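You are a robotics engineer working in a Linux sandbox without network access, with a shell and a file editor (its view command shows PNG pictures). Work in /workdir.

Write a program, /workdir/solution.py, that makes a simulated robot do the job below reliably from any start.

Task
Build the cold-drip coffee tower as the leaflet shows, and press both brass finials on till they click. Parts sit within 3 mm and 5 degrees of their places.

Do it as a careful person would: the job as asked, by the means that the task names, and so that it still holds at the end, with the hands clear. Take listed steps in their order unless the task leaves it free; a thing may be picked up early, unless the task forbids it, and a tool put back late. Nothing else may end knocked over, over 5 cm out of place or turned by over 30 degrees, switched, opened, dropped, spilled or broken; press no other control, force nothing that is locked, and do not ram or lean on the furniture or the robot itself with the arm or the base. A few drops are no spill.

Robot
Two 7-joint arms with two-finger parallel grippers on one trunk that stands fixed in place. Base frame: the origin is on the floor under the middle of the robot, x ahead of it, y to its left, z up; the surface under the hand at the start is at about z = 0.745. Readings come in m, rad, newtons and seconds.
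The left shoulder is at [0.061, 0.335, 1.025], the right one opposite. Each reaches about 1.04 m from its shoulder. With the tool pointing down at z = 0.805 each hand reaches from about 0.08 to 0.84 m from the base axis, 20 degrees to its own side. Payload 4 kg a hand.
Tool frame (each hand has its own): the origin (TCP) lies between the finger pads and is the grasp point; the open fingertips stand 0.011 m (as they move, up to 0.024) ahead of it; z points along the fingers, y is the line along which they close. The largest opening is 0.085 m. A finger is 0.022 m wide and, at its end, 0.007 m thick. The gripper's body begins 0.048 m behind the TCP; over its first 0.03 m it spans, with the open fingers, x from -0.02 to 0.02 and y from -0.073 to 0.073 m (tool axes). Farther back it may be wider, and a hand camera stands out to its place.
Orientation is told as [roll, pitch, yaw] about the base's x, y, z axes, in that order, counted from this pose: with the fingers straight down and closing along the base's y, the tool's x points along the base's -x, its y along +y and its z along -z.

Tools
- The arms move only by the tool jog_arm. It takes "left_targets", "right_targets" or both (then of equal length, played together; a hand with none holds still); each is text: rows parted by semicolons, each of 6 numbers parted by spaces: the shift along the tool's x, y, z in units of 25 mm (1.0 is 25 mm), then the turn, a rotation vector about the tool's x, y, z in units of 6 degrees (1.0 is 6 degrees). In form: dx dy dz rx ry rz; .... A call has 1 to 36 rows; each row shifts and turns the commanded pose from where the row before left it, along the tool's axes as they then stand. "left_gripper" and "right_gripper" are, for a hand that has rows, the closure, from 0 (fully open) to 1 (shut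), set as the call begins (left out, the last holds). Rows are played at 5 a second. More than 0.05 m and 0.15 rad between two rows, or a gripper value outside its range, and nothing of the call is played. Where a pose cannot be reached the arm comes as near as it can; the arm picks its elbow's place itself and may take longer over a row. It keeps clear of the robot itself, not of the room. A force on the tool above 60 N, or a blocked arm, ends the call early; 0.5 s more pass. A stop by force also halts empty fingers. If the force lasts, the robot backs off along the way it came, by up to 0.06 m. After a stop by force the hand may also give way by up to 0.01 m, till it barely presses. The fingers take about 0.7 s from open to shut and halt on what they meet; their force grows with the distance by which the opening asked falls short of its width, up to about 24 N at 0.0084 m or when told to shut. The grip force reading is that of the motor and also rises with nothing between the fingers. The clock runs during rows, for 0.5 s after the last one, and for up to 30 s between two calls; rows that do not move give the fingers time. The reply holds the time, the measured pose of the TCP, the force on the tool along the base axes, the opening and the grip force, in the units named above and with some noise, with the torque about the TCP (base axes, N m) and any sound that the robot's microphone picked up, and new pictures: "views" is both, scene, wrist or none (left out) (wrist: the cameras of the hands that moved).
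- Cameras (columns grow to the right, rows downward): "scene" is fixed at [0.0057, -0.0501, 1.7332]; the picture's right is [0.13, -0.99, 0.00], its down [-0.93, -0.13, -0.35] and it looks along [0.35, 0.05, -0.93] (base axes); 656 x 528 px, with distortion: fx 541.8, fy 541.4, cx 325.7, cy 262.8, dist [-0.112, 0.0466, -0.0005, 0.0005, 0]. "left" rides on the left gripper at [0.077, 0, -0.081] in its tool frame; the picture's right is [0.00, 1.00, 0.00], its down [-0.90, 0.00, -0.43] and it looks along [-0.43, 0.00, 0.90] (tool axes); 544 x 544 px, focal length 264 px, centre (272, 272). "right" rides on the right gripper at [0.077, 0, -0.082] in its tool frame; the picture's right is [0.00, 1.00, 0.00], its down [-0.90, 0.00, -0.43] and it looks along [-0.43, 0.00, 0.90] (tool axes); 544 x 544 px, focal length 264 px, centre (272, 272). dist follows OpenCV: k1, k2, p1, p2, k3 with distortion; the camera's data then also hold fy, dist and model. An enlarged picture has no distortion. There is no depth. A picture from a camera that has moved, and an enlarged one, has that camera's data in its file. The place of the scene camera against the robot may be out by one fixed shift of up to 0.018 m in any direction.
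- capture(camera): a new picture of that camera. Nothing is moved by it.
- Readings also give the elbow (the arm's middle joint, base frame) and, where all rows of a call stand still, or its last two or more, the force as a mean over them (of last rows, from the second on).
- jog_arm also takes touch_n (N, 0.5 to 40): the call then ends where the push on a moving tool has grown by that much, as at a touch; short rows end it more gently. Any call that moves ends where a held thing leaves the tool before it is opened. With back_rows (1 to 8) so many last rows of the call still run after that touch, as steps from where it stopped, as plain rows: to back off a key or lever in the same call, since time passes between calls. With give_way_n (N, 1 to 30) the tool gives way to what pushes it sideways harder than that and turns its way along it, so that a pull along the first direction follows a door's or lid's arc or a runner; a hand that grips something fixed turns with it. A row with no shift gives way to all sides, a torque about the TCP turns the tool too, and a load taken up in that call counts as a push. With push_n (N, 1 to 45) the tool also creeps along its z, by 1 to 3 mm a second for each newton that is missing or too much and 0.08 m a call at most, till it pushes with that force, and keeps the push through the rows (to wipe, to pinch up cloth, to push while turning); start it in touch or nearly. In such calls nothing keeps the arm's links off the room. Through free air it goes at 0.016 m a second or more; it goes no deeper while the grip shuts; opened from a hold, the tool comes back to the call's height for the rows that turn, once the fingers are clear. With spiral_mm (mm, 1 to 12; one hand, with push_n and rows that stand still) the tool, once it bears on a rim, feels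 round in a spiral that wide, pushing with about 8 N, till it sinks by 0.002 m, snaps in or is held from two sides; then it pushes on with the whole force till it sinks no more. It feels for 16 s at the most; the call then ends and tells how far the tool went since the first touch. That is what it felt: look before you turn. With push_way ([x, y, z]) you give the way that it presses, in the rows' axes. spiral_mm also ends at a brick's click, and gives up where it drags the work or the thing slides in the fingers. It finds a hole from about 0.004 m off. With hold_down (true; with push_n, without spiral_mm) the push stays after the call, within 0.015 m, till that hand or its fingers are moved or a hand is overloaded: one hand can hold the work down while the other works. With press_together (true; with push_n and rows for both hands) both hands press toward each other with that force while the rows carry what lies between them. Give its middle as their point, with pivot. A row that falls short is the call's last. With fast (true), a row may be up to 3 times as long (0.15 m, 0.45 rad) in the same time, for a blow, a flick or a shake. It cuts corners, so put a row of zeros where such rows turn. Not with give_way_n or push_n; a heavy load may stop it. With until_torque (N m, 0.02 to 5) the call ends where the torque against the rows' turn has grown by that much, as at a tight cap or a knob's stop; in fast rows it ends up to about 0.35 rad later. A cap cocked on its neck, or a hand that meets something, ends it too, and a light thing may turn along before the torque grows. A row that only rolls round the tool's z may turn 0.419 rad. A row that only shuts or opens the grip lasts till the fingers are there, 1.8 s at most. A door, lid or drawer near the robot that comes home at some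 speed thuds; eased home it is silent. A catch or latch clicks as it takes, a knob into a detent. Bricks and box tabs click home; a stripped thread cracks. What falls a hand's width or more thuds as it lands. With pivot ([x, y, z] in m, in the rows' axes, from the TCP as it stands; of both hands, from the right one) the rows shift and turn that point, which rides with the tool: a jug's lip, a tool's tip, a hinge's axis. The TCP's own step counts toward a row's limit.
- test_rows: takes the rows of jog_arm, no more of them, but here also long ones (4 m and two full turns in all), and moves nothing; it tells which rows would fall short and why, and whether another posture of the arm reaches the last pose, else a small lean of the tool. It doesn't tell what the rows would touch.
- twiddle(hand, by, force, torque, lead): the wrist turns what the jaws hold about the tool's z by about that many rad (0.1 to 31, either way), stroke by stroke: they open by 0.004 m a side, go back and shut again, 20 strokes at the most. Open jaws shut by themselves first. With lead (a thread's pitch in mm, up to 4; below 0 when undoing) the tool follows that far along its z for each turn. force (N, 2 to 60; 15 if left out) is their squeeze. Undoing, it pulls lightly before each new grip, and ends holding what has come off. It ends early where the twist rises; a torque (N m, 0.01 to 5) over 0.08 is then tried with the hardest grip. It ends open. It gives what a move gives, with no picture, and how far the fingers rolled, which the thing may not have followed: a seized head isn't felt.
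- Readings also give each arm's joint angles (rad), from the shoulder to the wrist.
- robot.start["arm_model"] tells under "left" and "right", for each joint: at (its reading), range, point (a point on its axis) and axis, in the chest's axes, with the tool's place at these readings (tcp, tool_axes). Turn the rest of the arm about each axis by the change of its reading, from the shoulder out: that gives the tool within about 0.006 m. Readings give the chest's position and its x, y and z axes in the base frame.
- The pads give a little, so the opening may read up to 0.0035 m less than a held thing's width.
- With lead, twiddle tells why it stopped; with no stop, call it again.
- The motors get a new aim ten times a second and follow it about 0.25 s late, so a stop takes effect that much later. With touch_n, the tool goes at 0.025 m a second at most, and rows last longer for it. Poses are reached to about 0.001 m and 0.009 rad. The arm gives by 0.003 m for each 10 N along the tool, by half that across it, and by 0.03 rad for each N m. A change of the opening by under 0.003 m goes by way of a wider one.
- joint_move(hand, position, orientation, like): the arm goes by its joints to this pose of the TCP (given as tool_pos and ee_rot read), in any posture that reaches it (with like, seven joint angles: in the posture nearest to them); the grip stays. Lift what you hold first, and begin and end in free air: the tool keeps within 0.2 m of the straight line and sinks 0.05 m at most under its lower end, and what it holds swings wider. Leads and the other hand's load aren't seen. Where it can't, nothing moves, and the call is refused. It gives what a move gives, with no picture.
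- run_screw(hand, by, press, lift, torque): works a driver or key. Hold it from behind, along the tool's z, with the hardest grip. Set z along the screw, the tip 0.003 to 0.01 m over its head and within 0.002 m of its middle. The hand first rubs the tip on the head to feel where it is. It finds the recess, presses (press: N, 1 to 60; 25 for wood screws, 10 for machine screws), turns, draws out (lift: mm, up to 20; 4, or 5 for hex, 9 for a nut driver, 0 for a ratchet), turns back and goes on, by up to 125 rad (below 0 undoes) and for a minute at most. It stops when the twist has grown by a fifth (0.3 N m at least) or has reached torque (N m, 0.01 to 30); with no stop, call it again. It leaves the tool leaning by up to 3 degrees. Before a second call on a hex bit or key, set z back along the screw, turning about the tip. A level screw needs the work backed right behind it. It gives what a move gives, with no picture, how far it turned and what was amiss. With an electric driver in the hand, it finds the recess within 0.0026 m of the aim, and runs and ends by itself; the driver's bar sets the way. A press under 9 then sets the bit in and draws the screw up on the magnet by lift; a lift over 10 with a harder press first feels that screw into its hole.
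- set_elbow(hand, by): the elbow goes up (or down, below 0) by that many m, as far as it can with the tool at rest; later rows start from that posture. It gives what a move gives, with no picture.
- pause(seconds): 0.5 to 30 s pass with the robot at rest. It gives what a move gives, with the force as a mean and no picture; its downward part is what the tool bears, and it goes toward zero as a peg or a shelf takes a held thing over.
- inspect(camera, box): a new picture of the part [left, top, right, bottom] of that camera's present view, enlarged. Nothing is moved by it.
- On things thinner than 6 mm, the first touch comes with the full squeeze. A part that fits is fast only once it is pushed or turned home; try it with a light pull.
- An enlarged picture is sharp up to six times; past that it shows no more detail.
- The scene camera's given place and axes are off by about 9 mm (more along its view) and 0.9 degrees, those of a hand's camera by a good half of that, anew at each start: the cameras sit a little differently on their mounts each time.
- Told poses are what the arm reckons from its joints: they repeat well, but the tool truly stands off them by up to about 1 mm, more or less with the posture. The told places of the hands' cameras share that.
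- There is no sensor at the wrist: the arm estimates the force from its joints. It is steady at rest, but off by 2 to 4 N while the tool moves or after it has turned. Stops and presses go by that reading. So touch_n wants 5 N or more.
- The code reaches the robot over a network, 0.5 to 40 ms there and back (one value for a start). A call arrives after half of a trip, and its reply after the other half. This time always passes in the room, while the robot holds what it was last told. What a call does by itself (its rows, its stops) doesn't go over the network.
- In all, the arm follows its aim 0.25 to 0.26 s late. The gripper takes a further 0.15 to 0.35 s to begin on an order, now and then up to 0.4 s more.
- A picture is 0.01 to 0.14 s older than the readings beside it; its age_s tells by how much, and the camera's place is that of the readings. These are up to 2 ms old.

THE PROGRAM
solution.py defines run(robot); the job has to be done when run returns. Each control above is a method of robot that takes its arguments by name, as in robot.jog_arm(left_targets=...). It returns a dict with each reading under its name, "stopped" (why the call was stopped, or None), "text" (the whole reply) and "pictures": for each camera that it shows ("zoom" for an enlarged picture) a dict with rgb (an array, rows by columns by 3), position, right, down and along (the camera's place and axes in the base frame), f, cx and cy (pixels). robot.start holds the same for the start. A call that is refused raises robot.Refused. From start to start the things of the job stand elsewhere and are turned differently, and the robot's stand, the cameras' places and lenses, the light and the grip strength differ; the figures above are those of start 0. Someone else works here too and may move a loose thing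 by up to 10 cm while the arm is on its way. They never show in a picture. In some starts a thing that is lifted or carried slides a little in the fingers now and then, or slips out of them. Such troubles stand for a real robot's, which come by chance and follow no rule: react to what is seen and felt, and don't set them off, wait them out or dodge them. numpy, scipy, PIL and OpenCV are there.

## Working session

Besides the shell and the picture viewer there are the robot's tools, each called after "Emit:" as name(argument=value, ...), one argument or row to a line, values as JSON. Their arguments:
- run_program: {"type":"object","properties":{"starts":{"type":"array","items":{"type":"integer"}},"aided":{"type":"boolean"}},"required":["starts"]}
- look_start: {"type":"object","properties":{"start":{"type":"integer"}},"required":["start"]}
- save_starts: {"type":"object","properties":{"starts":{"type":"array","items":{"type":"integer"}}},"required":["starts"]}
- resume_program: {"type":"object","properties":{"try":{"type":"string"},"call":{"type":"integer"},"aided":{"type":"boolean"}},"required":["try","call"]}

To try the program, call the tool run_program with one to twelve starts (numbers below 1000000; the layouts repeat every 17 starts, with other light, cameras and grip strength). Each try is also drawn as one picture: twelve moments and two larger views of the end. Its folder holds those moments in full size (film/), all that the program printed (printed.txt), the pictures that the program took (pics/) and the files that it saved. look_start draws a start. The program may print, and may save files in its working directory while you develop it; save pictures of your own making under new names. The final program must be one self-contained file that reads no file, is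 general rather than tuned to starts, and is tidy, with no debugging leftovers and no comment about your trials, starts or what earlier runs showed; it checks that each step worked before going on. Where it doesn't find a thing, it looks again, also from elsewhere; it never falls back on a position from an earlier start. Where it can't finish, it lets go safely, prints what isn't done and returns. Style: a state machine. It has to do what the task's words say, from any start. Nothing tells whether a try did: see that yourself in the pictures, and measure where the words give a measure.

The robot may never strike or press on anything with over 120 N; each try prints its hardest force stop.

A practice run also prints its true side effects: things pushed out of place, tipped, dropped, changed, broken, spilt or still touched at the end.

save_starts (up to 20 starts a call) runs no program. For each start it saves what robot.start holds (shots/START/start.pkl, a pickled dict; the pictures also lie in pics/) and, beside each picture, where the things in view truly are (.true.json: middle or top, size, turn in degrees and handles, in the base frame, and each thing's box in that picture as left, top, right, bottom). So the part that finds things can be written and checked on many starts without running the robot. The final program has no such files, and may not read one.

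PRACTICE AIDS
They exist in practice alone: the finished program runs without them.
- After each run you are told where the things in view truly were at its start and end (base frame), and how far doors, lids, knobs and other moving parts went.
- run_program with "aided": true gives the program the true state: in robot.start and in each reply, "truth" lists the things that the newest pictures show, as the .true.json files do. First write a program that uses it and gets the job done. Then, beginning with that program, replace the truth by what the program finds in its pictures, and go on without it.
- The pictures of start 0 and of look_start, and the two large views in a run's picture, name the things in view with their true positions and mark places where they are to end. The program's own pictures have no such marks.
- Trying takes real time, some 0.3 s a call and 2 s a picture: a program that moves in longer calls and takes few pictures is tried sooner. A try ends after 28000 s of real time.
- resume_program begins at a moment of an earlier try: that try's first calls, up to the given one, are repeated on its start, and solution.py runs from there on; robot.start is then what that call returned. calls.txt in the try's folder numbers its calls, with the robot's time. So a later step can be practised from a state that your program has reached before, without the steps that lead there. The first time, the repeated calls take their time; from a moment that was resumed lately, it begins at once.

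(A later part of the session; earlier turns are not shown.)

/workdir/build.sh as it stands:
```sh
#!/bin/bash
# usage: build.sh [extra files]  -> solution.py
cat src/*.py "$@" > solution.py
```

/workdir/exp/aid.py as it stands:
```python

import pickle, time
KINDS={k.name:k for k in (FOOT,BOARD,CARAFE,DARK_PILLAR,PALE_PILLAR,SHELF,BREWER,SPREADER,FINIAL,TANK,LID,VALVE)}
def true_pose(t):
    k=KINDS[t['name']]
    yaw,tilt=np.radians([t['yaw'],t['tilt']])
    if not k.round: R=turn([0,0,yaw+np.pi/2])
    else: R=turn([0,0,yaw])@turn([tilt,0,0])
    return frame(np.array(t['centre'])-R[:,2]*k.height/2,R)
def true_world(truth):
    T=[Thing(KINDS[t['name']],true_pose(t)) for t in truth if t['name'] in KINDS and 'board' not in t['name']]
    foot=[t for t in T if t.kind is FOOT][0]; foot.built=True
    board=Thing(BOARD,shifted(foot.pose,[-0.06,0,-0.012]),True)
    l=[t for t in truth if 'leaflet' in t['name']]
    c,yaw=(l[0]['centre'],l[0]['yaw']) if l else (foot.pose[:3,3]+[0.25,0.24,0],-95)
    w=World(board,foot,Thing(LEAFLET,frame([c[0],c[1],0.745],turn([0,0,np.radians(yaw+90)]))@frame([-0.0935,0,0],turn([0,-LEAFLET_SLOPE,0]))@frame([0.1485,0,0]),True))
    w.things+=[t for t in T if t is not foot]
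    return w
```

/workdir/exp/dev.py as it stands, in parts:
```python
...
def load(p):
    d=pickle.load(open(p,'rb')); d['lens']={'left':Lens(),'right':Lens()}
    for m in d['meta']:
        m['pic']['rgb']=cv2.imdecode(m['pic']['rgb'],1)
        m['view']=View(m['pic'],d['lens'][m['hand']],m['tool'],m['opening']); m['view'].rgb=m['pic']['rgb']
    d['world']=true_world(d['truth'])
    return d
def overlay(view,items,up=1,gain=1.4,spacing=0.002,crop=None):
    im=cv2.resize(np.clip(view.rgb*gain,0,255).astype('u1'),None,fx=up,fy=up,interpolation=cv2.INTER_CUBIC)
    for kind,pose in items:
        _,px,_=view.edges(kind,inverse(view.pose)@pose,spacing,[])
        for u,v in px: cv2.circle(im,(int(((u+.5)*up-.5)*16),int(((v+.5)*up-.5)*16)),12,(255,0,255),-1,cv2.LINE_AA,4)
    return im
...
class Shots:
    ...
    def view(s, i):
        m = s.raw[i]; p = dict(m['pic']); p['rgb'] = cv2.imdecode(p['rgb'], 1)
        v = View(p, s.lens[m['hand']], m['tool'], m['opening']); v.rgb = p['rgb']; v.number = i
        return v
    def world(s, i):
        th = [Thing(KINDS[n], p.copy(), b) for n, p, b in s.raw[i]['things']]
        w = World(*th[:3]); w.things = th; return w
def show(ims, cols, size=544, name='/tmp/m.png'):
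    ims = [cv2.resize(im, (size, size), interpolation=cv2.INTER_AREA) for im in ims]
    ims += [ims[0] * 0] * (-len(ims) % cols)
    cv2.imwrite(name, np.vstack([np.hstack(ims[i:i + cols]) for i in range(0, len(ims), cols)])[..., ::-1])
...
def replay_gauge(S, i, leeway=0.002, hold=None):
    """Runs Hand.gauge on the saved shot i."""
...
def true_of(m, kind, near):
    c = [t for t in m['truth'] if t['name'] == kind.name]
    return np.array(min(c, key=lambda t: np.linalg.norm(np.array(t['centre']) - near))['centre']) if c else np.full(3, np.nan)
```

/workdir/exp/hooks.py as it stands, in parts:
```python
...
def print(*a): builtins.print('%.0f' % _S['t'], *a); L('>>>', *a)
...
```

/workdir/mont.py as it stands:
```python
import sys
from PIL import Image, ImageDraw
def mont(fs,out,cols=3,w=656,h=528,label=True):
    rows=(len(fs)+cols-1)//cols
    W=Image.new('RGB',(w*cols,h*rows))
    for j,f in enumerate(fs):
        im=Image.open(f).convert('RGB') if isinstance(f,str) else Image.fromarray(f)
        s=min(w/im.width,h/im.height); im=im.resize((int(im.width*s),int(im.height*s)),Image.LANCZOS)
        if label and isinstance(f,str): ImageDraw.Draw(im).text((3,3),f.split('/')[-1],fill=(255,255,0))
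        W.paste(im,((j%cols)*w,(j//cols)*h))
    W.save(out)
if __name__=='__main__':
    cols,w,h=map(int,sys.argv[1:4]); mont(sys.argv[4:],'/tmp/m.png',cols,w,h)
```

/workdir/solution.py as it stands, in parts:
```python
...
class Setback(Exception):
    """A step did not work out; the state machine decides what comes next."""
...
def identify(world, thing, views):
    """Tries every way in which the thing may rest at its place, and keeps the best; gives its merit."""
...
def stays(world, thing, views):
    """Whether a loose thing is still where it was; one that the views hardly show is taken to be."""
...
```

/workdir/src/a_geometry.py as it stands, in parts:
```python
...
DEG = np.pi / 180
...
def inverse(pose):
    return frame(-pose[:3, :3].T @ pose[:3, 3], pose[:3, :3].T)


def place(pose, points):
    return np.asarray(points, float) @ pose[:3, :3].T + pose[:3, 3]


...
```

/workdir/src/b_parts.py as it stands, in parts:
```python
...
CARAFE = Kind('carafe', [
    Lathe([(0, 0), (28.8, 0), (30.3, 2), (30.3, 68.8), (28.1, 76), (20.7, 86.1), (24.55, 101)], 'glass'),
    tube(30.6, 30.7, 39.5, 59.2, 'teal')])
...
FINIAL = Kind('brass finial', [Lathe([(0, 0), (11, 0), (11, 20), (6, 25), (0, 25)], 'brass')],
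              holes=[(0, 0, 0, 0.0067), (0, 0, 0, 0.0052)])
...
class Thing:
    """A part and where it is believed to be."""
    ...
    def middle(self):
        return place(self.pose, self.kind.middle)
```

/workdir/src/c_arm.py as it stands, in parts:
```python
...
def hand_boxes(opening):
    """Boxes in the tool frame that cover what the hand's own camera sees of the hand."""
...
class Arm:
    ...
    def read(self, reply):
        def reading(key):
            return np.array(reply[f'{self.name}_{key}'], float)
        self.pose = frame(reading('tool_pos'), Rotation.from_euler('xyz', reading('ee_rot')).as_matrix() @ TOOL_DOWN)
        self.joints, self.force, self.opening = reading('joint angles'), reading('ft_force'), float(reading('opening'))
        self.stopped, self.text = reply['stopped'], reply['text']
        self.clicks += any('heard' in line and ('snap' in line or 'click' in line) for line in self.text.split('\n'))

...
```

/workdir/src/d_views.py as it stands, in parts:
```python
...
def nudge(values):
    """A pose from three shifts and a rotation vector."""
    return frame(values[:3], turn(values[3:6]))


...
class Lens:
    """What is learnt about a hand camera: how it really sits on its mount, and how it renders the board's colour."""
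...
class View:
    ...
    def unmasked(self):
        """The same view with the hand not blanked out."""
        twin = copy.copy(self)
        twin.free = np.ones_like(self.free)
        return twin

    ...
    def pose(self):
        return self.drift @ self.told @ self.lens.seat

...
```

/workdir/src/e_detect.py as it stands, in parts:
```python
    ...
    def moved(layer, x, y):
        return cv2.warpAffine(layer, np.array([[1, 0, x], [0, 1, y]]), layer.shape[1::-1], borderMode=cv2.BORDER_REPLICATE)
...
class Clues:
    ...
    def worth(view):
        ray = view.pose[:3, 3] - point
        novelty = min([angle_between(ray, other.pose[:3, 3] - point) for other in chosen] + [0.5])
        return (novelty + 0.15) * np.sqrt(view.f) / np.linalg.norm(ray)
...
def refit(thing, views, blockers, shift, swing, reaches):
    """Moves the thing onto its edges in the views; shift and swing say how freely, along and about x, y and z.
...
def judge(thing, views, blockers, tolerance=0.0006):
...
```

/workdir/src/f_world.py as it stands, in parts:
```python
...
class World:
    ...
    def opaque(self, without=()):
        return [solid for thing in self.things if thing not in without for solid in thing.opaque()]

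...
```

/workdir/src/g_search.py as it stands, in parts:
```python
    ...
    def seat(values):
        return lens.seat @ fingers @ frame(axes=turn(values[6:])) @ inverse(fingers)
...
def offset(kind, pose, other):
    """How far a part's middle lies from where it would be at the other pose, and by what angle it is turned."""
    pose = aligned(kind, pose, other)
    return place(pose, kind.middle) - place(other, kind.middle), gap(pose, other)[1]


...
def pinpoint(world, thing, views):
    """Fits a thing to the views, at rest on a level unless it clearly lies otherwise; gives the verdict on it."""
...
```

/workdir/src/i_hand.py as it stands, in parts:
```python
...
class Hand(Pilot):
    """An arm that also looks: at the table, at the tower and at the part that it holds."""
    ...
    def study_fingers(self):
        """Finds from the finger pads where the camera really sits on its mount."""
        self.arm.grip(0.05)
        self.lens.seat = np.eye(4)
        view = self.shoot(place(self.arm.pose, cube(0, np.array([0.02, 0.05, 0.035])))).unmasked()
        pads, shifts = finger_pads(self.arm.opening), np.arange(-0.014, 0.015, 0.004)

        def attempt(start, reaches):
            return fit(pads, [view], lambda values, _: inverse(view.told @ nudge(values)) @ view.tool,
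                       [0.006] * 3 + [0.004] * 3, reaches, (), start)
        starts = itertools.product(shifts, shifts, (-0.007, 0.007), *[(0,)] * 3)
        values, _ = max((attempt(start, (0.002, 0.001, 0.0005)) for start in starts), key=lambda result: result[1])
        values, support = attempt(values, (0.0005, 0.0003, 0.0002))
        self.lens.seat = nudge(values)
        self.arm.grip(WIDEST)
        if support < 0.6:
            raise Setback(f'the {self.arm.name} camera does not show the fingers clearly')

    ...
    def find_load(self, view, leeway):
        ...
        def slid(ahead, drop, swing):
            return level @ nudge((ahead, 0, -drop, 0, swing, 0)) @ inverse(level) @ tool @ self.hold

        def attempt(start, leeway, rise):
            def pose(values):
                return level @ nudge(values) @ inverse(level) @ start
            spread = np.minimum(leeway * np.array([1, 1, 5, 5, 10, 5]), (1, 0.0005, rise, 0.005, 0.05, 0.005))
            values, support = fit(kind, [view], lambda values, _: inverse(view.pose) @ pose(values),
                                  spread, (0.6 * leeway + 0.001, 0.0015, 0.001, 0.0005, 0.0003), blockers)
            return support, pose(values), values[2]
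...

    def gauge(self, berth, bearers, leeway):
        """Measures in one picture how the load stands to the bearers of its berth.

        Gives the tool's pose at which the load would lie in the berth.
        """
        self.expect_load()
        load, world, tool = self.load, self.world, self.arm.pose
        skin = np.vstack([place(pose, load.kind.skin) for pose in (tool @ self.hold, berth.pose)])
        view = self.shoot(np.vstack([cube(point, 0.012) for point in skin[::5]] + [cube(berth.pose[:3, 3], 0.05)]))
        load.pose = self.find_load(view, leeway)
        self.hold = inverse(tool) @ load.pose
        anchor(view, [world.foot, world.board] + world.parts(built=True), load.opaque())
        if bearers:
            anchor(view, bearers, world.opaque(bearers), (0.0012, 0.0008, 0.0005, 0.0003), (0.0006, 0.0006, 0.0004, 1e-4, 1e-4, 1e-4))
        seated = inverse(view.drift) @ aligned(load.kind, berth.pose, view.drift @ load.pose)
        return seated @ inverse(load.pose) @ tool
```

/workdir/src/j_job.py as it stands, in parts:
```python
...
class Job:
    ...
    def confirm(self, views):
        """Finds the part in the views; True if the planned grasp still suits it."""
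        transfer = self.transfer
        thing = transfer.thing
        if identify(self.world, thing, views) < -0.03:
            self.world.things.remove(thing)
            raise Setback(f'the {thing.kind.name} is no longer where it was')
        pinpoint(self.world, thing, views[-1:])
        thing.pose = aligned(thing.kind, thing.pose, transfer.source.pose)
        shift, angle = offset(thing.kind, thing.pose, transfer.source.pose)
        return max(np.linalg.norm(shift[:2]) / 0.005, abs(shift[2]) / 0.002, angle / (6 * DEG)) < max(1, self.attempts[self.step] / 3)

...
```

View /tmp/m.png

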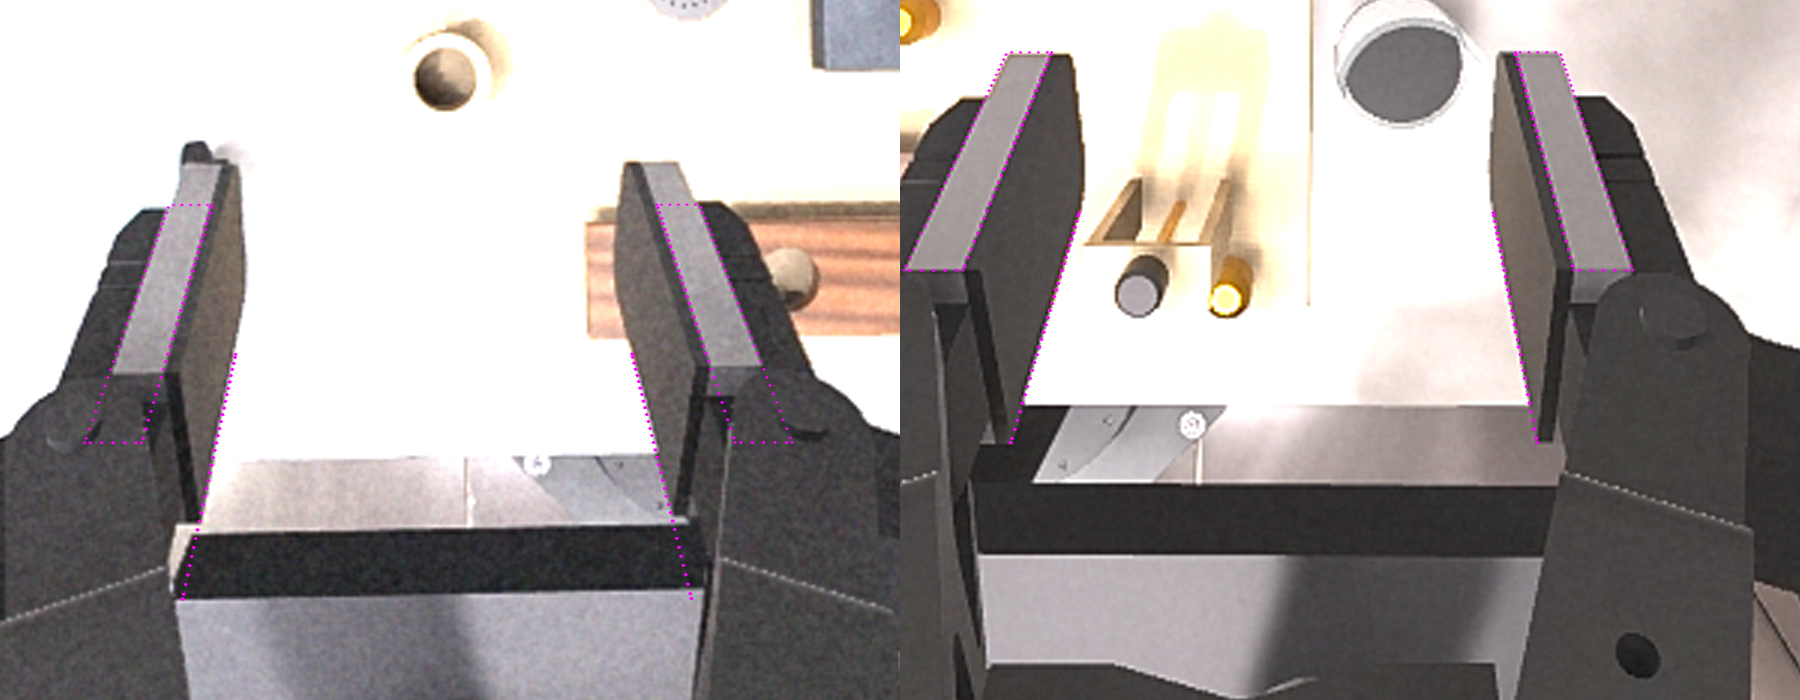

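```bash
cd /workdir && python3 - <<'E'
import re
p='src/i_hand.py'; s=open(p).read()
old=s[s.index("        def attempt(start, reaches):\n            return fit(pads"):s.index("        self.lens.seat = nudge(values)\n")]
new='''        def best_of(starts, reaches):
            return max((fit(pads, [view], lambda values, _: inverse(view.told @ nudge(values)) @ view.tool,
                            [0.007, 0.007, 0.01] + [0.004] * 3, reaches, (), start) for start in starts),
                       key=lambda result: result[1])
        values, _ = best_of(itertools.product(shifts, shifts, (-0.008, 0.008), *[(0,)] * 3), (0.002, 0.001, 0.0005))
        along_fingers = np.r_[self.mount[2, :3], 0, 0, 0]
        values, _ = best_of(values + np.arange(-0.02, 0.021, 0.002)[:, None] * along_fingers, (0.001, 0.0005, 0.0003))
        values, support = best_of([values], (0.0005, 0.0003, 0.0002))
'''
s=s.replace(old,new); open(p,'w').write(s)
E
cat > exp/fingers.py <<'E'
exec(open('/workdir/exp/dev.py').read())
class A: 
    name='x'
    def grip(s,*a): pass
for f in sorted(glob.glob('/workdir/runs/*/shots.pkl')):
    run=f.split('/')[-2]
    if run[:3] in('018','019') or run<sys.argv[1]: continue
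    S=Shots(run)
    if len(S.raw)<20 or S.raw[0]['state']!='orient' or S.raw[2]['pic']['f']>270: continue
    for i in (0,1):
        m=S.raw[i]; v=S.view(i); h=Hand.__new__(Hand); h.lens=v.lens=Lens(); h.arm=A(); h.arm.pose=m['tool']; h.arm.opening=m['opening']; h.mount=inverse(m['tool'])@v.told; h.shoot=lambda p:v
        sup=[]; _f=fit
        def fit(*a,**k):
            r=_f(*a,**k); sup.append(r[1]); return r
        h.study_fingers(); fit=_f
        print(run,i,'old',S.raw[2+i]['seat'][:3,3]*1000,'new',h.lens.seat[:3,3]*1000,round(sup[-1],2))
E
OMP_NUM_THREADS=1 python3 exp/fingers.py 016| sed 's/array//g; s/  */ /g'
```

```text
016_start33 0 old [-3.39 1.56 1.76] new [-3.38 1.66 1.97] 0.88
016_start33 1 old [-2.3 9.78 -3.71] new [-2.35 9.84 -3.6 ] 0.85
016_start47 0 old [ 0.47 4.19 -1.08] new [ 0.47 4.29 -0.88] 0.91
016_start47 1 old [-0.19 -0.56 6.03] new [-0.28 -0.49 6.16] 0.9
016_start48 0 old [-4.1 -2.11 3.79] new [-4.07 -1.98 4.01] 0.89
016_start48 1 old [-0.47 1.36 -8.46] new [-0.44 1.45 -8.28] 0.85
017_start24 0 old [-6.89 3.5 -7.03] new [-6.92 3.65 -6.55] 0.84
017_start24 1 old [2.93 3.02 3.22] new [2.92 3.18 3.15] 0.85
017_start26 0 old [ 0.64 -2.47 0.76] new [ 0.65 -2.44 0.86] 0.89
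017_start26 1 old [3.36 1.58 2.31] new [3.45 1.59 2.37] 0.9
017_start50 0 old [-6.12 1.72 -1.04] new [-6.15 1.7 -0.81] 0.92
017_start50 1 old [-3.02 -1.46 -3.04] new [-3.06 -1.41 -2.99] 0.92
017_start64 0 old [ 0.46 -0.76 5.01] new [ 0.38 -0.66 5.24] 0.9
017_start64 1 old [-0.95 4.77 -9.05] new [-0.99 4.81 -9.03] 0.86
020_start18 0 old [ -1.3 -9.24 -10.7 ] new [ -1.41 -5.35 -18.39] 0.86
020_start18 1 old [ 6.33 -1.06 -10.14] new [ 6.3 -1.01 -10.09] 0.92
020_start19 0 old [-1.21 1.93 -1.13] new [-1.35 2.02 -0.95] 0.88
020_start19 1 old [1.93 2.75 5.96] new [1.91 2.83 6.09] 0.84
020_start20 0 old [-4.14 0.01 -5.44] new [-4.31 0.12 -5.24] 0.88
020_start20 1 old [ -3.58 -2.96 -10.23] new [ -3.65 -2.84 -10.07] 0.88
020_start22 0 old [ 3. 5.47 -5.98] new [ 2.96 5.54 -5.8 ] 0.88
020_start22 1 old [-6.43 1.66 5.68] new [-6.35 1.75 5.86] 0.89
```

```bash
cd /workdir && grep -n "gauge\|down" runs/020_start19/log.txt | head -22 | cut -c1-170; cat > /tmp/a.py <<'E'
exec(open('/workdir/exp/dev.py').read())
S=Shots('020_start19')
ims=[]
for i in (22,23,24):
    m=S.raw[i]; v=S.view(i).unmasked()
    ims.append(overlay(v,[(CARAFE,m['tool']@m['hold'])] if m['load'] else [],up=2,spacing=0.003))
show(ims,3,size=600)
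E
python3 /tmp/a.py
```

```text
15:  184   gauge #23 slid [4.2 2.3 0.5] 1.5 deg drift [0.5 0.8 0. ] to go [ -4.5  -2.8 -37.4] err [ 3.2  0.5 35. ] tilt 2/9
17:  191   gauge #24 slid [ 0.5  0.2 -0.3] 0.2 deg drift [0.1 1.  0.3] to go [ -6.5  -4.2 -46.5] err [ 4.4  0.6 34.6] tilt 1/8
18:  196   gauge #25 slid [0.1 0.2 0.3] 0.4 deg drift [ 0.2  0.8 -0.2] to go [ -2.8  -1.3 -36.6] err [ 4.7  1.9 35.2] tilt 1/7
20:  203   gauge #26 slid [-0.3 -0.5 -0.1] 0.4 deg drift [ 0.3  1.2 -0.1] to go [ -1.6  -0.3 -46.6] err [ 5.2  1.5 34.9] tilt 0/6
21:  208   gauge #27 slid [-0.1 -0.2 -0. ] 0.2 deg drift [ 0.4  1.3 -0.1] to go [ -1.9   0.3 -36.4] err [ 4.5  1.8 34.8] tilt 0/6
23:  214   gauge #28 slid [ 0.7  0.4 -0.3] 0.1 deg drift [ 0.3  1.1 -0. ] to go [ -2.7   0.2 -45.8] err [ 5.4  2.1 35. ] tilt 0/5
24:  219   gauge #29 slid [-0.1 -0.1 -0.1] 0.1 deg drift [0.3 1.1 0.1] to go [ -2.5  -0.3 -35.9] err [ 5.3  2.6 34.1] tilt 1/5
26:  225   gauge #30 slid [0.2 0.3 0.1] 0.4 deg drift [ 0.5  1.1 -0.1] to go [ -0.4  -0.  -46. ] err [ 5.9  1.3 34.3] tilt 1/6
27:  230   gauge #31 slid [-0.3 -0.  -0.3] 0.1 deg drift [0.5 0.9 0. ] to go [ -1.4  -0.5 -36.2] err [ 4.9  1.9 34.5] tilt 1/6
29:  236   gauge #32 slid [-0.1 -0.2 -0.4] 0.1 deg drift [0.6 1.  0.2] to go [  0.4  -0.  -46.5] err [ 5.   1.5 34.6] tilt 0/6
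30:  240   gauge #33 slid [ 0.3 -0.2  0.1] 0.1 deg drift [0.5 1.2 0.2] to go [ -2.7  -0.7 -35.8] err [ 5.3  1.9 34.9] tilt 1/5
32:  247   gauge #34 slid [0.  0.  0.1] 0.3 deg drift [0.7 1.2 0. ] to go [ -1.1  -0.2 -45. ] err [ 6.3  2.4 34.1] tilt 1/5
33:  252   gauge #35 slid [0.1 0.  0.1] 0.3 deg drift [ 0.6  1.1 -0. ] to go [ -3.2  -0.9 -35.7] err [ 5.6  2.2 35. ] tilt 1/5
35:  258   gauge #36 slid [-0.4 -0.1 -0.3] 0.2 deg drift [0.9 1.1 0.3] to go [ -0.9   0.2 -45.4] err [ 5.   2.1 34.4] tilt 1/6
36:  263   gauge #37 slid [0.2 0.1 0.2] 0.2 deg drift [0.8 1.2 0.1] to go [ -2.4  -1.2 -36. ] err [ 5.6  2.4 35.2] tilt 1/5
39:  284   gauge #38 slid [ 0.7  1.  -0.3] 0.2 deg drift [-0.2 -0.9 -0.2] to go [ -1.   -0.1 -39.9] err [-1.8 -4.7 35. ] tilt 0/5
41:  290   gauge #39 slid [-0.2 -0.2  0. ] 0.2 deg drift [-0.1 -0.7  0.2] to go [ -0.8  -0.3 -45.9] err [-2.2 -5.8 34.6] tilt 0/5
45:  296   down [ 0.8 -0.9 40. ] F [ 1.2 -1.6  1.6] open 50.0 
56:  439   gauge #55 slid [-0.7 -0.7 -0.2] 0.3 deg drift [0.8 1.  0.1] to go [ -0.6  -0.3 -30.2] err [-1.1 -1.3  2.3] tilt 0/1
57:  444   gauge #56 slid [ 0.2 -0.2  0.1] 0.0 deg drift [ 0.8  0.9 -0.3] to go [-0.1  0.5 -9.3] err [-0.8 -1.   2.8] tilt 0/1
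58:  452   down [-0.3 -0.2  1.1] F [0.8 1.6 0.8] open 59.8 
65:  500   gauge #61 slid [0.3 1.1 0.3] 0.1 deg drift [ 0.1 -0.4  0.5] to go [ -0.7  -0.8 -41.9] err [-0.   1.7  0.7] tilt 0/0
```

View /tmp/m.png

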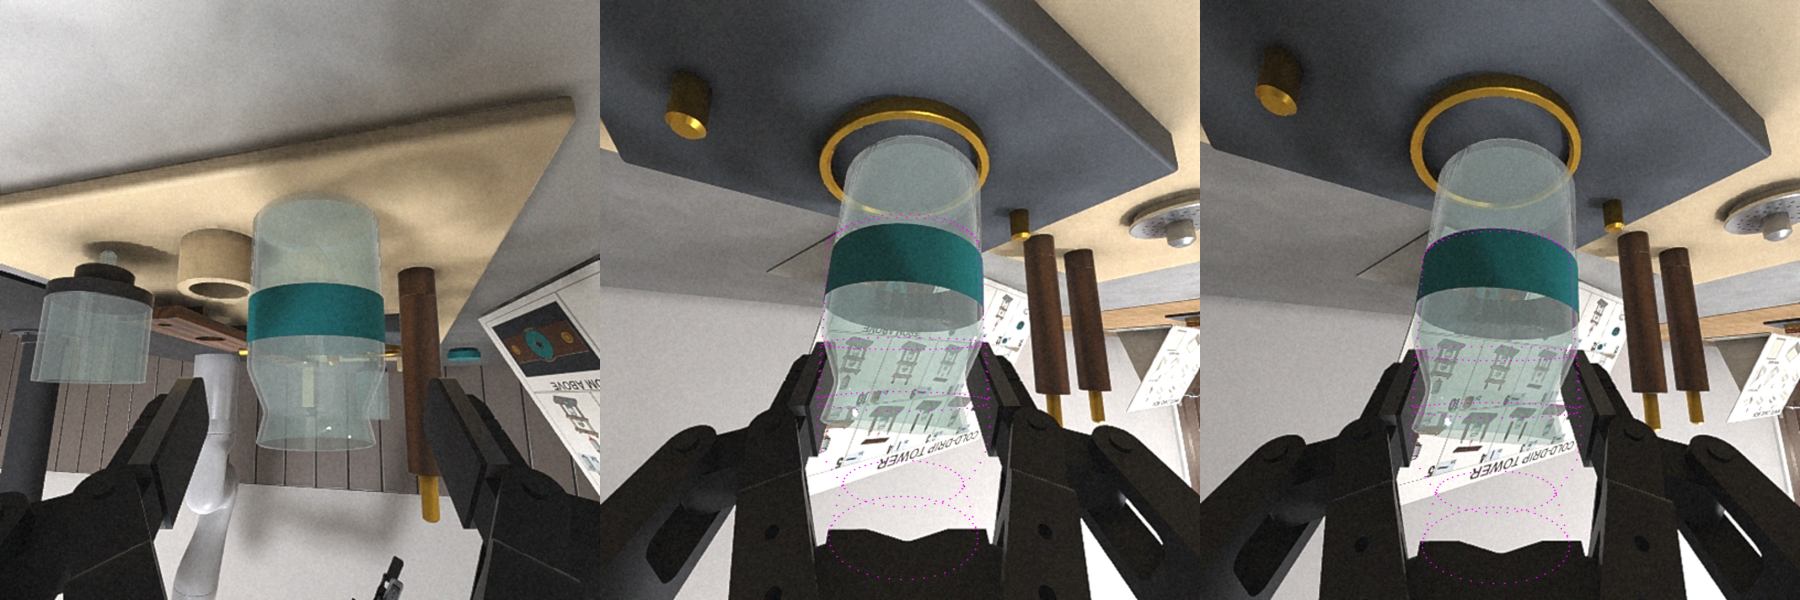

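```bash
cd /workdir && cat exp/gauges.py; cat > /tmp/a.py <<'E'
exec(open('/workdir/exp/dev.py').read())
import collections
R=collections.defaultdict(list)
for f in sorted(glob.glob('/workdir/runs/*/shots.pkl')):
    run=f.split('/')[-2]
    if run[:3] in('018','019') or run<'016': continue
    S=Shots(run)
    for i,m in enumerate(S.raw[:-1]):
        if m['state']!='seat' or m['load'] is None or S.raw[i+1]['state']!='seat' or S.raw[i+1]['load']!=m['load']: continue
        W=S.world(i); v=S.view(i).unmasked(); load=W.things[m['load']]; pose=m['tool']@S.raw[i+1]['hold']
        bl=W.opaque([load])+[s.moved(m['tool']) for s in hand_boxes(m['opening'])]
        ve=judge(Thing(load.kind,pose),[v],bl)
        e=np.linalg.norm(place(pose,load.kind.middle)-true_of(m,load.kind,pose[:3,3]))
        R[load.kind.name].append((round(ve.edges,2),round(ve.colours,2),round(e*1000)))
for k,v in R.items():
    g=np.array([x for x in v if x[2]<9]); print(k,len(g),'edges',np.percentile(g[:,0],[0,20,50]),'colours',np.percentile(g[:,1],[0,20,50]),'bad',[tuple(map(float,x)) for x in v if x[2]>=9][:6])
E
OMP_NUM_THREADS=1 python3 /tmp/a.py
```

```text
exec(open('/workdir/exp/dev.py').read())
for run in sys.argv[1:]:
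  S=Shots(run); hold=None
  for i,m in enumerate(S.raw):
    if m['state']!='seat': hold=None; continue
    first=hold is None
    r,h,v,b=replay_gauge(S,i,0.002 if first else 0.0005,hold)
    k=h.load.kind; s,ang=offset(k,h.load.pose,m['tool']@(m['hold'] if hold is None else hold)); hold=h.hold
    tr=true_of(m,k,h.load.middle()); 
    nxt=next(x for x in S.raw[i:] if x['state']!='seat'); end=true_of(nxt,k,place(m['goal'][0],k.middle))
    move=place(r@inverse(m['tool']),h.load.middle())-h.load.middle()
    if first: print('\n',i,k.name[-8:],'slid',(s*1000).round(1),'%.1f'%np.degrees(ang),'landing',end=' ')
    print(((tr+move-end)*1000).round(1),end='')
carafe 11 edges [0.49 0.54 0.58] colours [0.66 0.69 0.78] bad [(0.41, 0.03, 35.0), (0.39, 0.03, 35.0), (0.38, 0.03, 36.0), (0.39, 0.03, 35.0), (0.37, 0.03, 35.0), (0.39, 0.03, 36.0)]
long dark pillar 26 edges [0.62 0.66 0.71] colours [0.62 0.73 0.81] bad []
tower shelf 26 edges [0.67 0.72 0.75] colours [0.72 0.78 0.93] bad []
short brew cylinder 14 edges [0.63 0.66 0.69] colours [0.96 0.97 0.97] bad []
drip spreader 12 edges [0.72 0.74 0.75] colours [0.91 0.95 0.97] bad []
short pale pillar 36 edges [0.3  0.36 0.71] colours [0.25 0.28 0.68] bad [(0.29, 0.13, 29.0), (0.33, 0.13, 28.0), (0.35, 0.24, 9.0)]
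brass finial 123 edges [0.57 0.69 0.74] colours [0.53 0.77 0.8 ] bad [(0.58, 0.87, 12.0)]
tall water tank 8 edges [0.59 0.69 0.71] colours [0.97 0.98 0.98] bad []
tank lid 8 edges [0.79 0.81 0.81] colours [0.97 0.98 0.98] bad []
drip valve rod 8 edges [0.87 0.91 0.92] colours [0.82 0.87 0.9 ] bad []
```

```bash
cd /workdir && python3 - <<'E'
p='src/i_hand.py'; s=open(p).read()
old=s[s.index("        def attempt(start, leeway, rise):"):s.index("    def gauge(self")]
new='''        def worth(pose, tolerance=0.0006):
            verdict = judge(Thing(kind, pose), [view], blockers, tolerance)
            return verdict.edges - 0.5 * max(0.0, 0.6 - verdict.colours)

        def attempt(start, leeway, rise):
            def pose(values):
                return level @ nudge(values) @ inverse(level) @ start
            spread = np.minimum(leeway * np.array([1, 1, 5, 5, 10, 5]), (1, 0.0005, rise, 0.005, 0.05, 0.005))
            values, _ = fit(kind, [view], lambda values, _: inverse(view.pose) @ pose(values),
                            spread, (0.6 * leeway + 0.001, 0.0015, 0.001, 0.0005, 0.0003), blockers)
            return worth(pose(values)), pose(values), values[2]
        tries = [attempt(slid(0, 0, 0), leeway, 0.0005)]
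        for drop in (0.004, 0.009, 0.015):
            score, pose, rise = attempt(slid(0, drop, 0), leeway, 0.003)
            tries += [(score - 2 * drop - 0.02, pose)] * bool(rise < drop - 0.0015)
        if max(entry[0] for entry in tries) < 0.58:
            drops = np.arange(-0.005, min(0.6 * kind.height, 0.06), 0.005)
            starts = [slid(*way) for way in itertools.product((-0.007, 0, 0.007), drops, np.arange(-24, 25, 8) * DEG)]
            starts.sort(key=lambda start: -worth(start, 0.0015))
            tries += [(score - 0.1, pose) for score, pose, _ in (attempt(start, 0.004, 0.003) for start in starts[:16])]
        return max(tries, key=lambda entry: entry[0])[1]

'''
s=s.replace(old,new); open(p,'w').write(s)
E
cat > exp/gauges2.py <<'E'
exec(open('/workdir/exp/dev.py').read())
n=0
for f in sorted(glob.glob('/workdir/runs/*/shots.pkl')):
  run=f.split('/')[-2]
  if run[:3] in('018','019') or run<sys.argv[1] or run=='020_start18' or (len(sys.argv)>2 and run>sys.argv[2]): continue
  S=Shots(run); hold=None; cnt=0
  for i,m in enumerate(S.raw):
    if m['state']!='seat': hold=None; cnt=0; continue
    cnt+=1
    if cnt>3: continue
    first=hold is None; t0=time.time()
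    r,h,v,b=replay_gauge(S,i,0.002 if first else 0.0005,hold)
    k=h.load.kind; s,ang=offset(k,h.load.pose,m['tool']@(m['hold'] if hold is None else hold)); hold=h.hold
    tr=true_of(m,k,h.load.middle()); e=(h.load.middle()-tr)*1000; n+=1
    if np.linalg.norm(e)>4 or np.linalg.norm(s)>0.004 or ang>3*DEG: print(run,i,k.name[-8:],'slid',(s*1000).round(1),'%.1f'%np.degrees(ang),'err',e.round(1),'%.1fs'%(time.time()-t0))
print(n)
E
(OMP_NUM_THREADS=1 python3 exp/gauges2.py 015 0169 > /tmp/g1.txt &  OMP_NUM_THREADS=1 python3 exp/gauges2.py 017 > /tmp/g2.txt; wait); cat /tmp/g1.txt /tmp/g2.txt
```

```text
29
017_start24 84 s finial slid [-0.3 -0.1  0.2] 0.1 err [-1.3  3.8  1. ] 0.5s
017_start24 101 alve rod slid [-0.1  1.2  0.3] 0.9 err [0.3 4.2 1.6] 0.7s
017_start24 102 alve rod slid [ 0.3  0.1 -0. ] 0.0 err [0.2 4.5 1.4] 0.6s
017_start50 140 s finial slid [-0.3  7.3  8.2] 7.4 err [ 0.8  6.3 11.6] 1.6s
017_start50 172 alve rod slid [1.2 1.8 0.1] 0.7 err [1.4 3.9 0.8] 0.6s
017_start64 76 e pillar slid [ -3.9   2.7 -25.5] 8.9 err [-0.6  0.6  2.8] 3.4s
017_start64 78 e pillar slid [ 0.9 -0.6 13.1] 11.0 err [-0.4 -0.6 -6.5] 4.2s
017_start64 132 s finial slid [0.4 7.5 7.4] 8.7 err [0.5 7.7 8.8] 1.9s
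017_start64 133 s finial slid [ 0.4 -0.  -0.3] 0.1 err [0.6 7.3 8.6] 1.8s
020_start19 23 carafe slid [  0.9   1.1 -33. ] 6.4 err [-0.1 -0.7  1.5] 4.9s
020_start22 116 alve rod slid [-0.4 -1.6  0.2] 0.9 err [-1.1  3.9  0.7] 0.7s
202
```

```bash
cd /workdir && grep -n "#140 \|#141 " runs/017_start50/log.txt | cut -c1-170; grep -n "#132 " runs/017_start64/log.txt | cut -c1-170; cat > /tmp/a.py <<'E'
exec(open('/workdir/exp/dev.py').read())
ims=[]
for run,i in (('017_start50',140),('017_start64',132)):
    S=Shots(run); m=S.raw[i]
    r,h,v,b=replay_gauge(S,i,0.002); v=S.view(i).unmasked()
    W=S.world(i); bl=W.opaque([W.things[m['load']]])+[s.moved(m['tool']) for s in hand_boxes(m['opening'])]
    for p in (m['tool']@m['hold'],h.load.pose):
        ims.append(overlay(v,[(FINIAL,p)],up=2,spacing=0.001)); print(judge(Thing(FINIAL,p),[v],bl))
show(ims,2,size=700)
E
python3 /tmp/a.py
```

```text
166: 1156   gauge #140 slid [0.  0.1 0.5] 0.1 deg drift [-1.9  0.4 -2.3] to go [  0.2   0.1 -19.8] err [ 1.2 -0.7  4.2] tilt 0/1
178: 1131   gauge #132 slid [0.6 0.1 1.3] 1.2 deg drift [-0.2 -0.8 -1.4] to go [ -0.6   0.6 -40.8] err [0.7 0.3 2.8] tilt 1/0
Verdict(edges=np.float64(0.5720608113516205), colours=np.float64(0.49651995920041747), length=np.float64(0.263), exposure=0.862295081964386)
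Verdict(edges=np.float64(0.629410896785023), colours=np.float64(0.50084949877774), length=np.float64(0.266), exposure=0.8664495113978292)
Verdict(edges=np.float64(0.3631656584372502), colours=np.float64(0.48309273960163424), length=np.float64(0.312), exposure=0.9999999999967949)
Verdict(edges=np.float64(0.651283584162233), colours=np.float64(0.5847468481317095), length=np.float64(0.316), exposure=0.9999999999968355)
```

View /tmp/m.png

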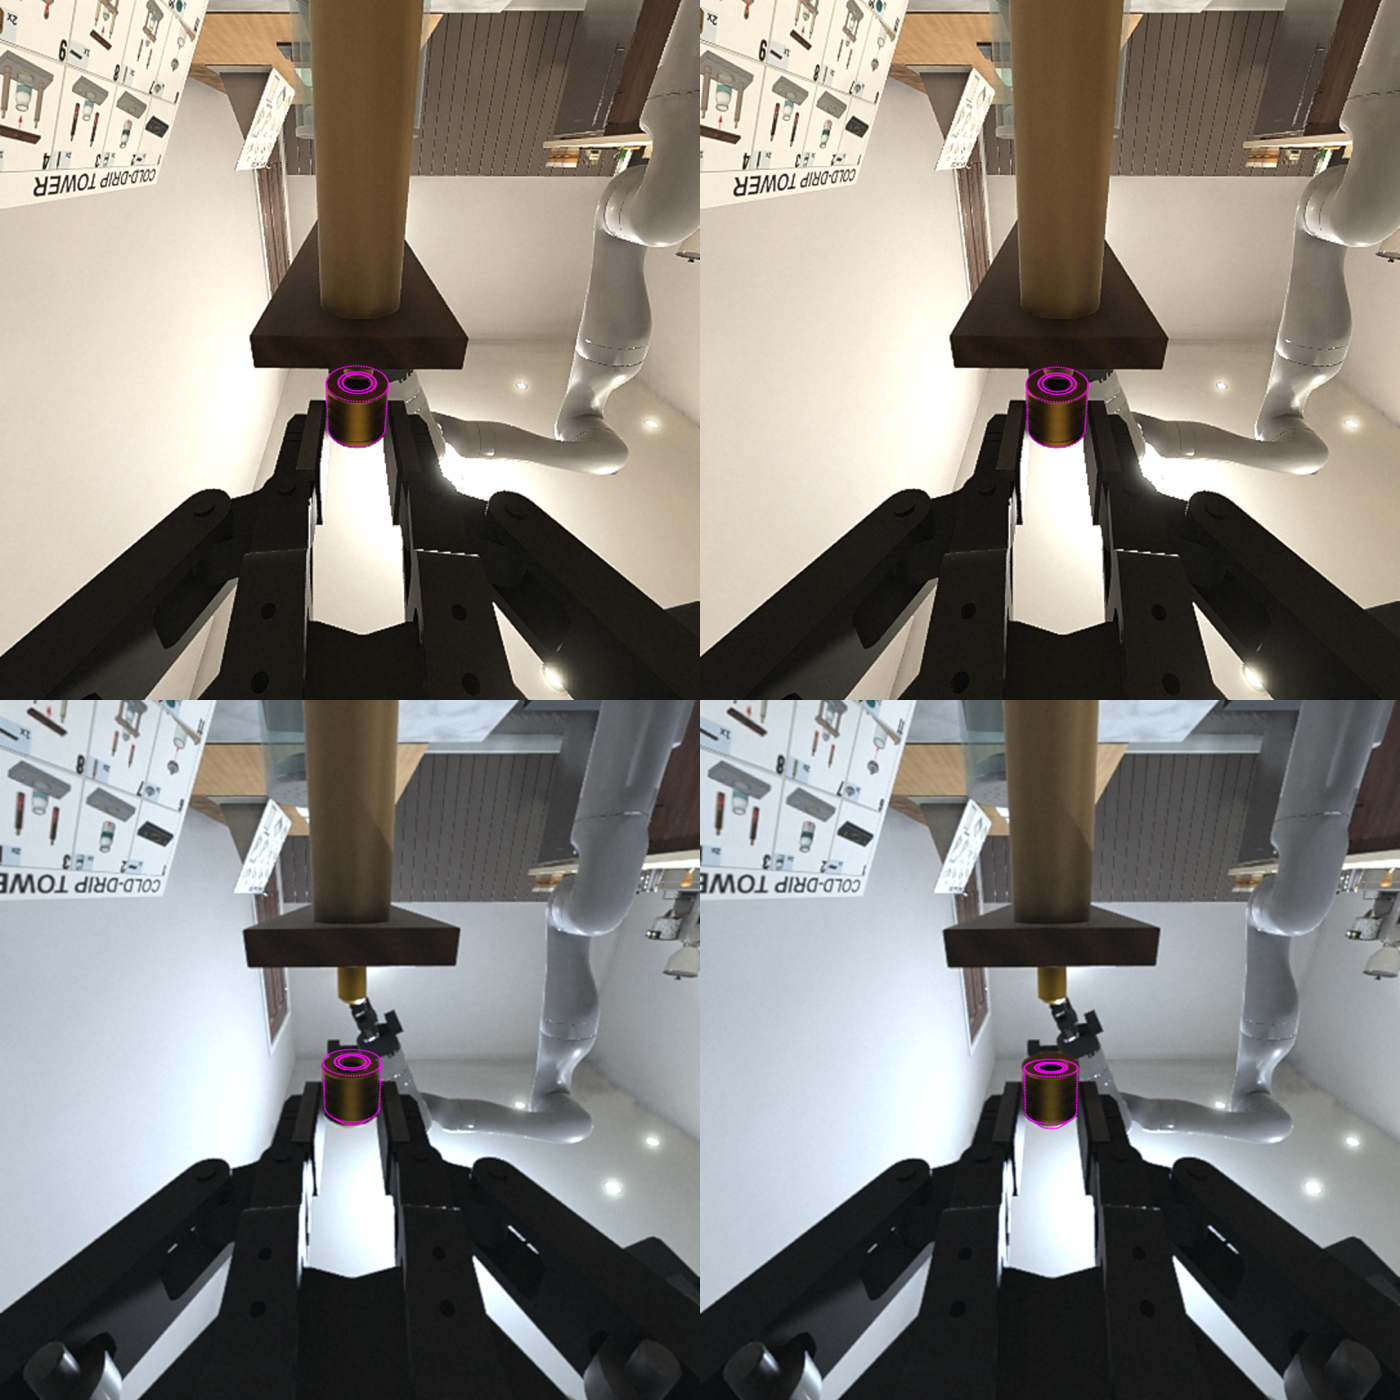

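```bash
cd /workdir && sed -i 's/return verdict.edges - 0.5 \* max(0.0, 0.6 - verdict.colours)/return verdict.edges - 0.6 * max(0.0, 0.45 - verdict.colours)/; s/if max(entry\[0\] for entry in tries) < 0.58:/if max(entry[0] for entry in tries) < 0.55:/; s/tries += \[(score - 0.1, pose)/tries += [(score - 0.18, pose)/' src/i_hand.py
(OMP_NUM_THREADS=1 python3 exp/gauges2.py 014 016_start5 > /tmp/g1.txt &  OMP_NUM_THREADS=1 python3 exp/gauges2.py 017 > /tmp/g2.txt; wait); cat /tmp/g1.txt /tmp/g2.txt | grep -v "alve rod"
```

```text
016_start47 209 s finial slid [-0.8  2.9 -2.2] 0.9 err [-3.  11.2 -1.6] 0.5s
016_start47 210 s finial slid [ 1.6 -9.2  7.7] 1.4 err [-1.8  1.9  5.8] 1.6s
146
017_start24 84 s finial slid [-0.3 -0.1  0.2] 0.1 err [-1.3  3.8  1. ] 0.5s
017_start50 140 s finial slid [0.  0.1 0.5] 0.1 err [ 1.2 -0.9  3.9] 0.4s
017_start64 76 e pillar slid [ -3.9   2.7 -25.5] 8.9 err [-0.6  0.6  2.8] 2.9s
017_start64 78 e pillar slid [ 0.9 -0.6 13.1] 11.0 err [-0.4 -0.6 -6.5] 3.4s
020_start19 23 carafe slid [  0.9   1.1 -33. ] 6.4 err [-0.1 -0.7  1.5] 3.6s
202
```

```bash
cd /workdir && grep -n -B3 -A6 "identify #82" runs/020_start22/log.txt | cut -c1-200; cat > /tmp/a.py <<'E'
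exec(open('/workdir/exp/dev.py').read())
S=Shots('020_start22'); ims=[]
for i in (80,81,82):
    m=S.raw[i]; W=S.world(i); t=W.things[m['target']]; v=S.view(i)
    ims.append(overlay(v,[(t.kind,t.pose)],spacing=0.002)); print(i,m['state'],judge(t,[v],W.opaque([t])),[x['centre'] for x in m['truth'] if 'finial' in x['name']])
show(ims,3)
E
python3 /tmp/a.py
```

```text
103-  709 PLAN 10 brass finial [0.378, -0.439, 0.757] right (7.5, True) cost 6.6 -89/7 135/7 bearers 2 cpu 13 call 389
104-  736   identify #81 0.54 tilt 0
105-  736   confirm True [ 0.3 -0.3  0. ] err [0.1 0.1 0.1] tilt 0/0
106:  742   identify #82 0.05 tilt 1
107-  742   confirm True [ 0.7 -0.   0. ] err [-15.5  54.4   0.1] tilt 0/0
108-  755 >>> Setback: the fingers did not close on the brass finial
109-  755 RECOVER call 408
110-  762 REVIEW call 413
111-  781   misfit brass finial [83, 84, 85, 86] 0.22 [-0.1  0.1  0.7] 0.1 err [-0.3  0.6 -0.5] tilt 0/0
112-  781   misfit drip spreader [83, 84, 85, 86] 0.54 [2.1 0.5 0.9] 0.5 err [-2.2 -0.4 -0. ] tilt 0/0
80 overlook Verdict(edges=np.float64(0.6037529837579931), colours=np.float64(0.8327440476495445), length=np.float64(0.136), exposure=0.7727272727228823) [[0.378, -0.439, 0.757], [0.445, 0.0, 1.035]]
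81 overlook Verdict(edges=np.float64(0.649744449716414), colours=np.float64(0.9036787250313825), length=np.float64(0.136), exposure=0.7727272727228823) [[0.378, -0.439, 0.757], [0.445, 0.0, 1.035]]
82 approach Verdict(edges=np.float64(0.17104914896534307), colours=np.float64(0.04406595072813666), length=np.float64(0.176), exposure=0.9999999999943182) [[0.394, -0.493, 0.757], [0.445, 0.0, 1.035]]
```

View /tmp/m.png

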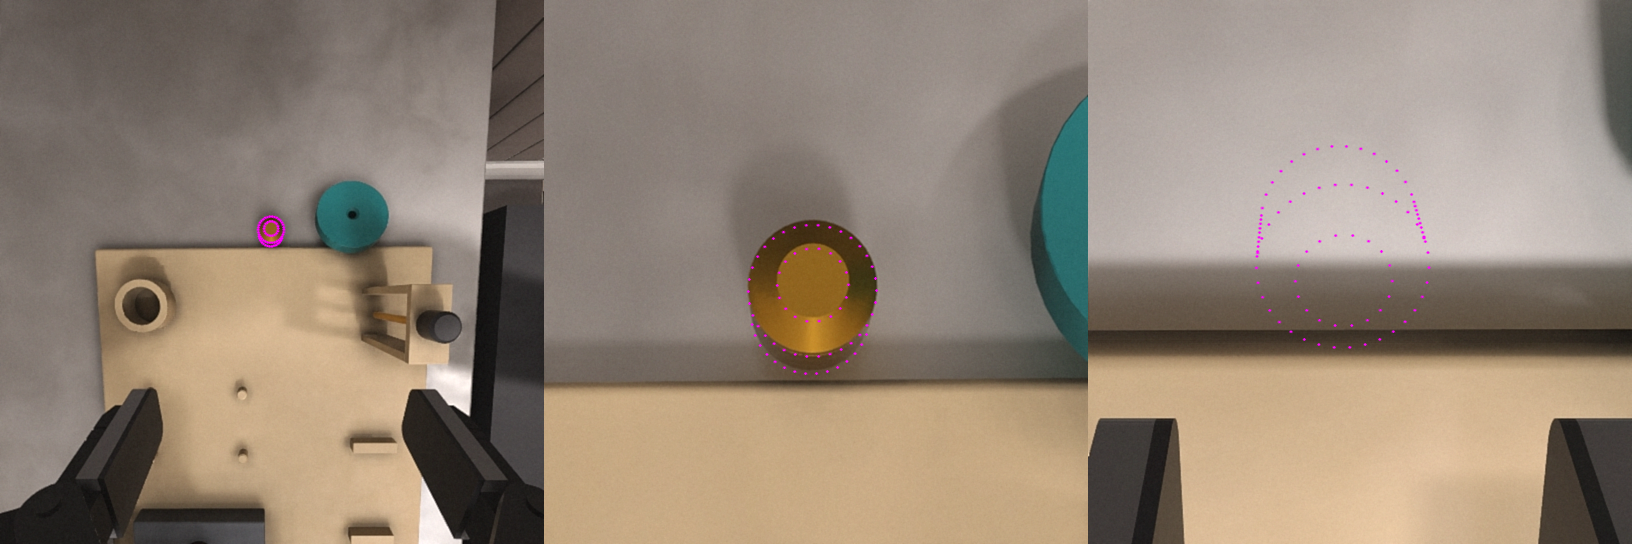

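```bash
cd /workdir && cat > /tmp/a.py <<'E'
exec(open('/workdir/exp/dev.py').read())
import collections
R=collections.defaultdict(list)
for f in sorted(glob.glob('/workdir/runs/*/shots.pkl')):
    run=f.split('/')[-2]
    if run[:3] in('018','019') or run<'015': continue
    S=Shots(run)
    for i,m in enumerate(S.raw[:-1]):
        if m['state']!='approach' or m['target'] is None: continue
        W=S.world(i); v=S.view(i); t=W.things[m['target']]
        refit(t, [v], W.opaque([t]), (0.003, 0.003, 0.0005), 1e-3, (0.003, 0.002, 0.001, 0.0006))
        ve=pinpoint(W,t,[v]); e=np.linalg.norm(t.middle()-true_of(m,t.kind,t.middle()))
        R[t.kind.name].append((round(ve.merit,2),round(ve.exposure,2),round(e*1000) if e==e else 99))
for k,v in R.items():
    g=np.array([x for x in v if x[2]<6]); print(k,len(g),'merit',np.percentile(g[:,0],[0,10,50]),'expo',np.percentile(g[:,1],[0,20,50]),'bad',[tuple(map(float,x)) for x in v if x[2]>=6][:6])
E
OMP_NUM_THREADS=1 python3 /tmp/a.py
```

```text
carafe 21 merit [0.03 0.16 0.23] expo [0.84 0.84 0.93] bad [(0.25, 0.93, 7.0)]
long dark pillar 24 merit [0.17 0.2  0.33] expo [0.35 0.36 0.73] bad []
tower shelf 25 merit [0.08 0.21 0.26] expo [0.82 0.85 0.95] bad []
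short brew cylinder 11 merit [0.32 0.37 0.43] expo [0.89 0.89 0.94] bad [(0.41, 1.0, 6.0), (0.39, 0.89, 7.0), (0.39, 0.89, 7.0), (0.39, 0.89, 7.0), (0.38, 0.89, 7.0), (0.15, 0.88, 10.0)]
drip spreader 19 merit [0.3  0.3  0.45] expo [0.83 0.99 1.  ] bad []
short pale pillar 25 merit [0.22 0.25 0.3 ] expo [0.4 0.5 0.9] bad []
brass finial 27 merit [-0.9   0.41  0.51] expo [0.   0.77 1.  ] bad [(0.43, 1.0, 99.0), (0.43, 0.77, 99.0), (0.37, 1.0, 10.0), (0.45, 1.0, 6.0), (-0.49, 1.0, 59.0)]
tall water tank 10 merit [0.17 0.17 0.27] expo [1. 1. 1.] bad []
tank lid 9 merit [0.44 0.49 0.52] expo [0.92 0.92 1.  ] bad []
drip valve rod 6 merit [0.36 0.4  0.46] expo [0.48 0.92 0.93] bad [(0.51, 0.93, 6.0), (0.5, 0.42, 6.0), (0.49, 0.94, 6.0)]
```

```bash
cd /workdir && python3 - <<'E'
p='src/j_job.py'; s=open(p).read()
old='''        if identify(self.world, thing, views) < -0.03:
            self.world.things.remove(thing)
            raise Setback(f'the {thing.kind.name} is no longer where it was')
        pinpoint(self.world, thing, views[-1:])
'''
new='''        if identify(self.world, thing, views) < -0.03 or not stays(self.world, thing, views[-1:]):
            self.world.things.remove(thing)
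            raise Setback(f'the {thing.kind.name} is no longer where it was')
'''
assert old in s; s=s.replace(old,new); open(p,'w').write(s)
E
./build.sh exp/hooks.py && python3 -c "import ast;ast.parse(open('solution.py').read())"
```

```text
(no output)
```

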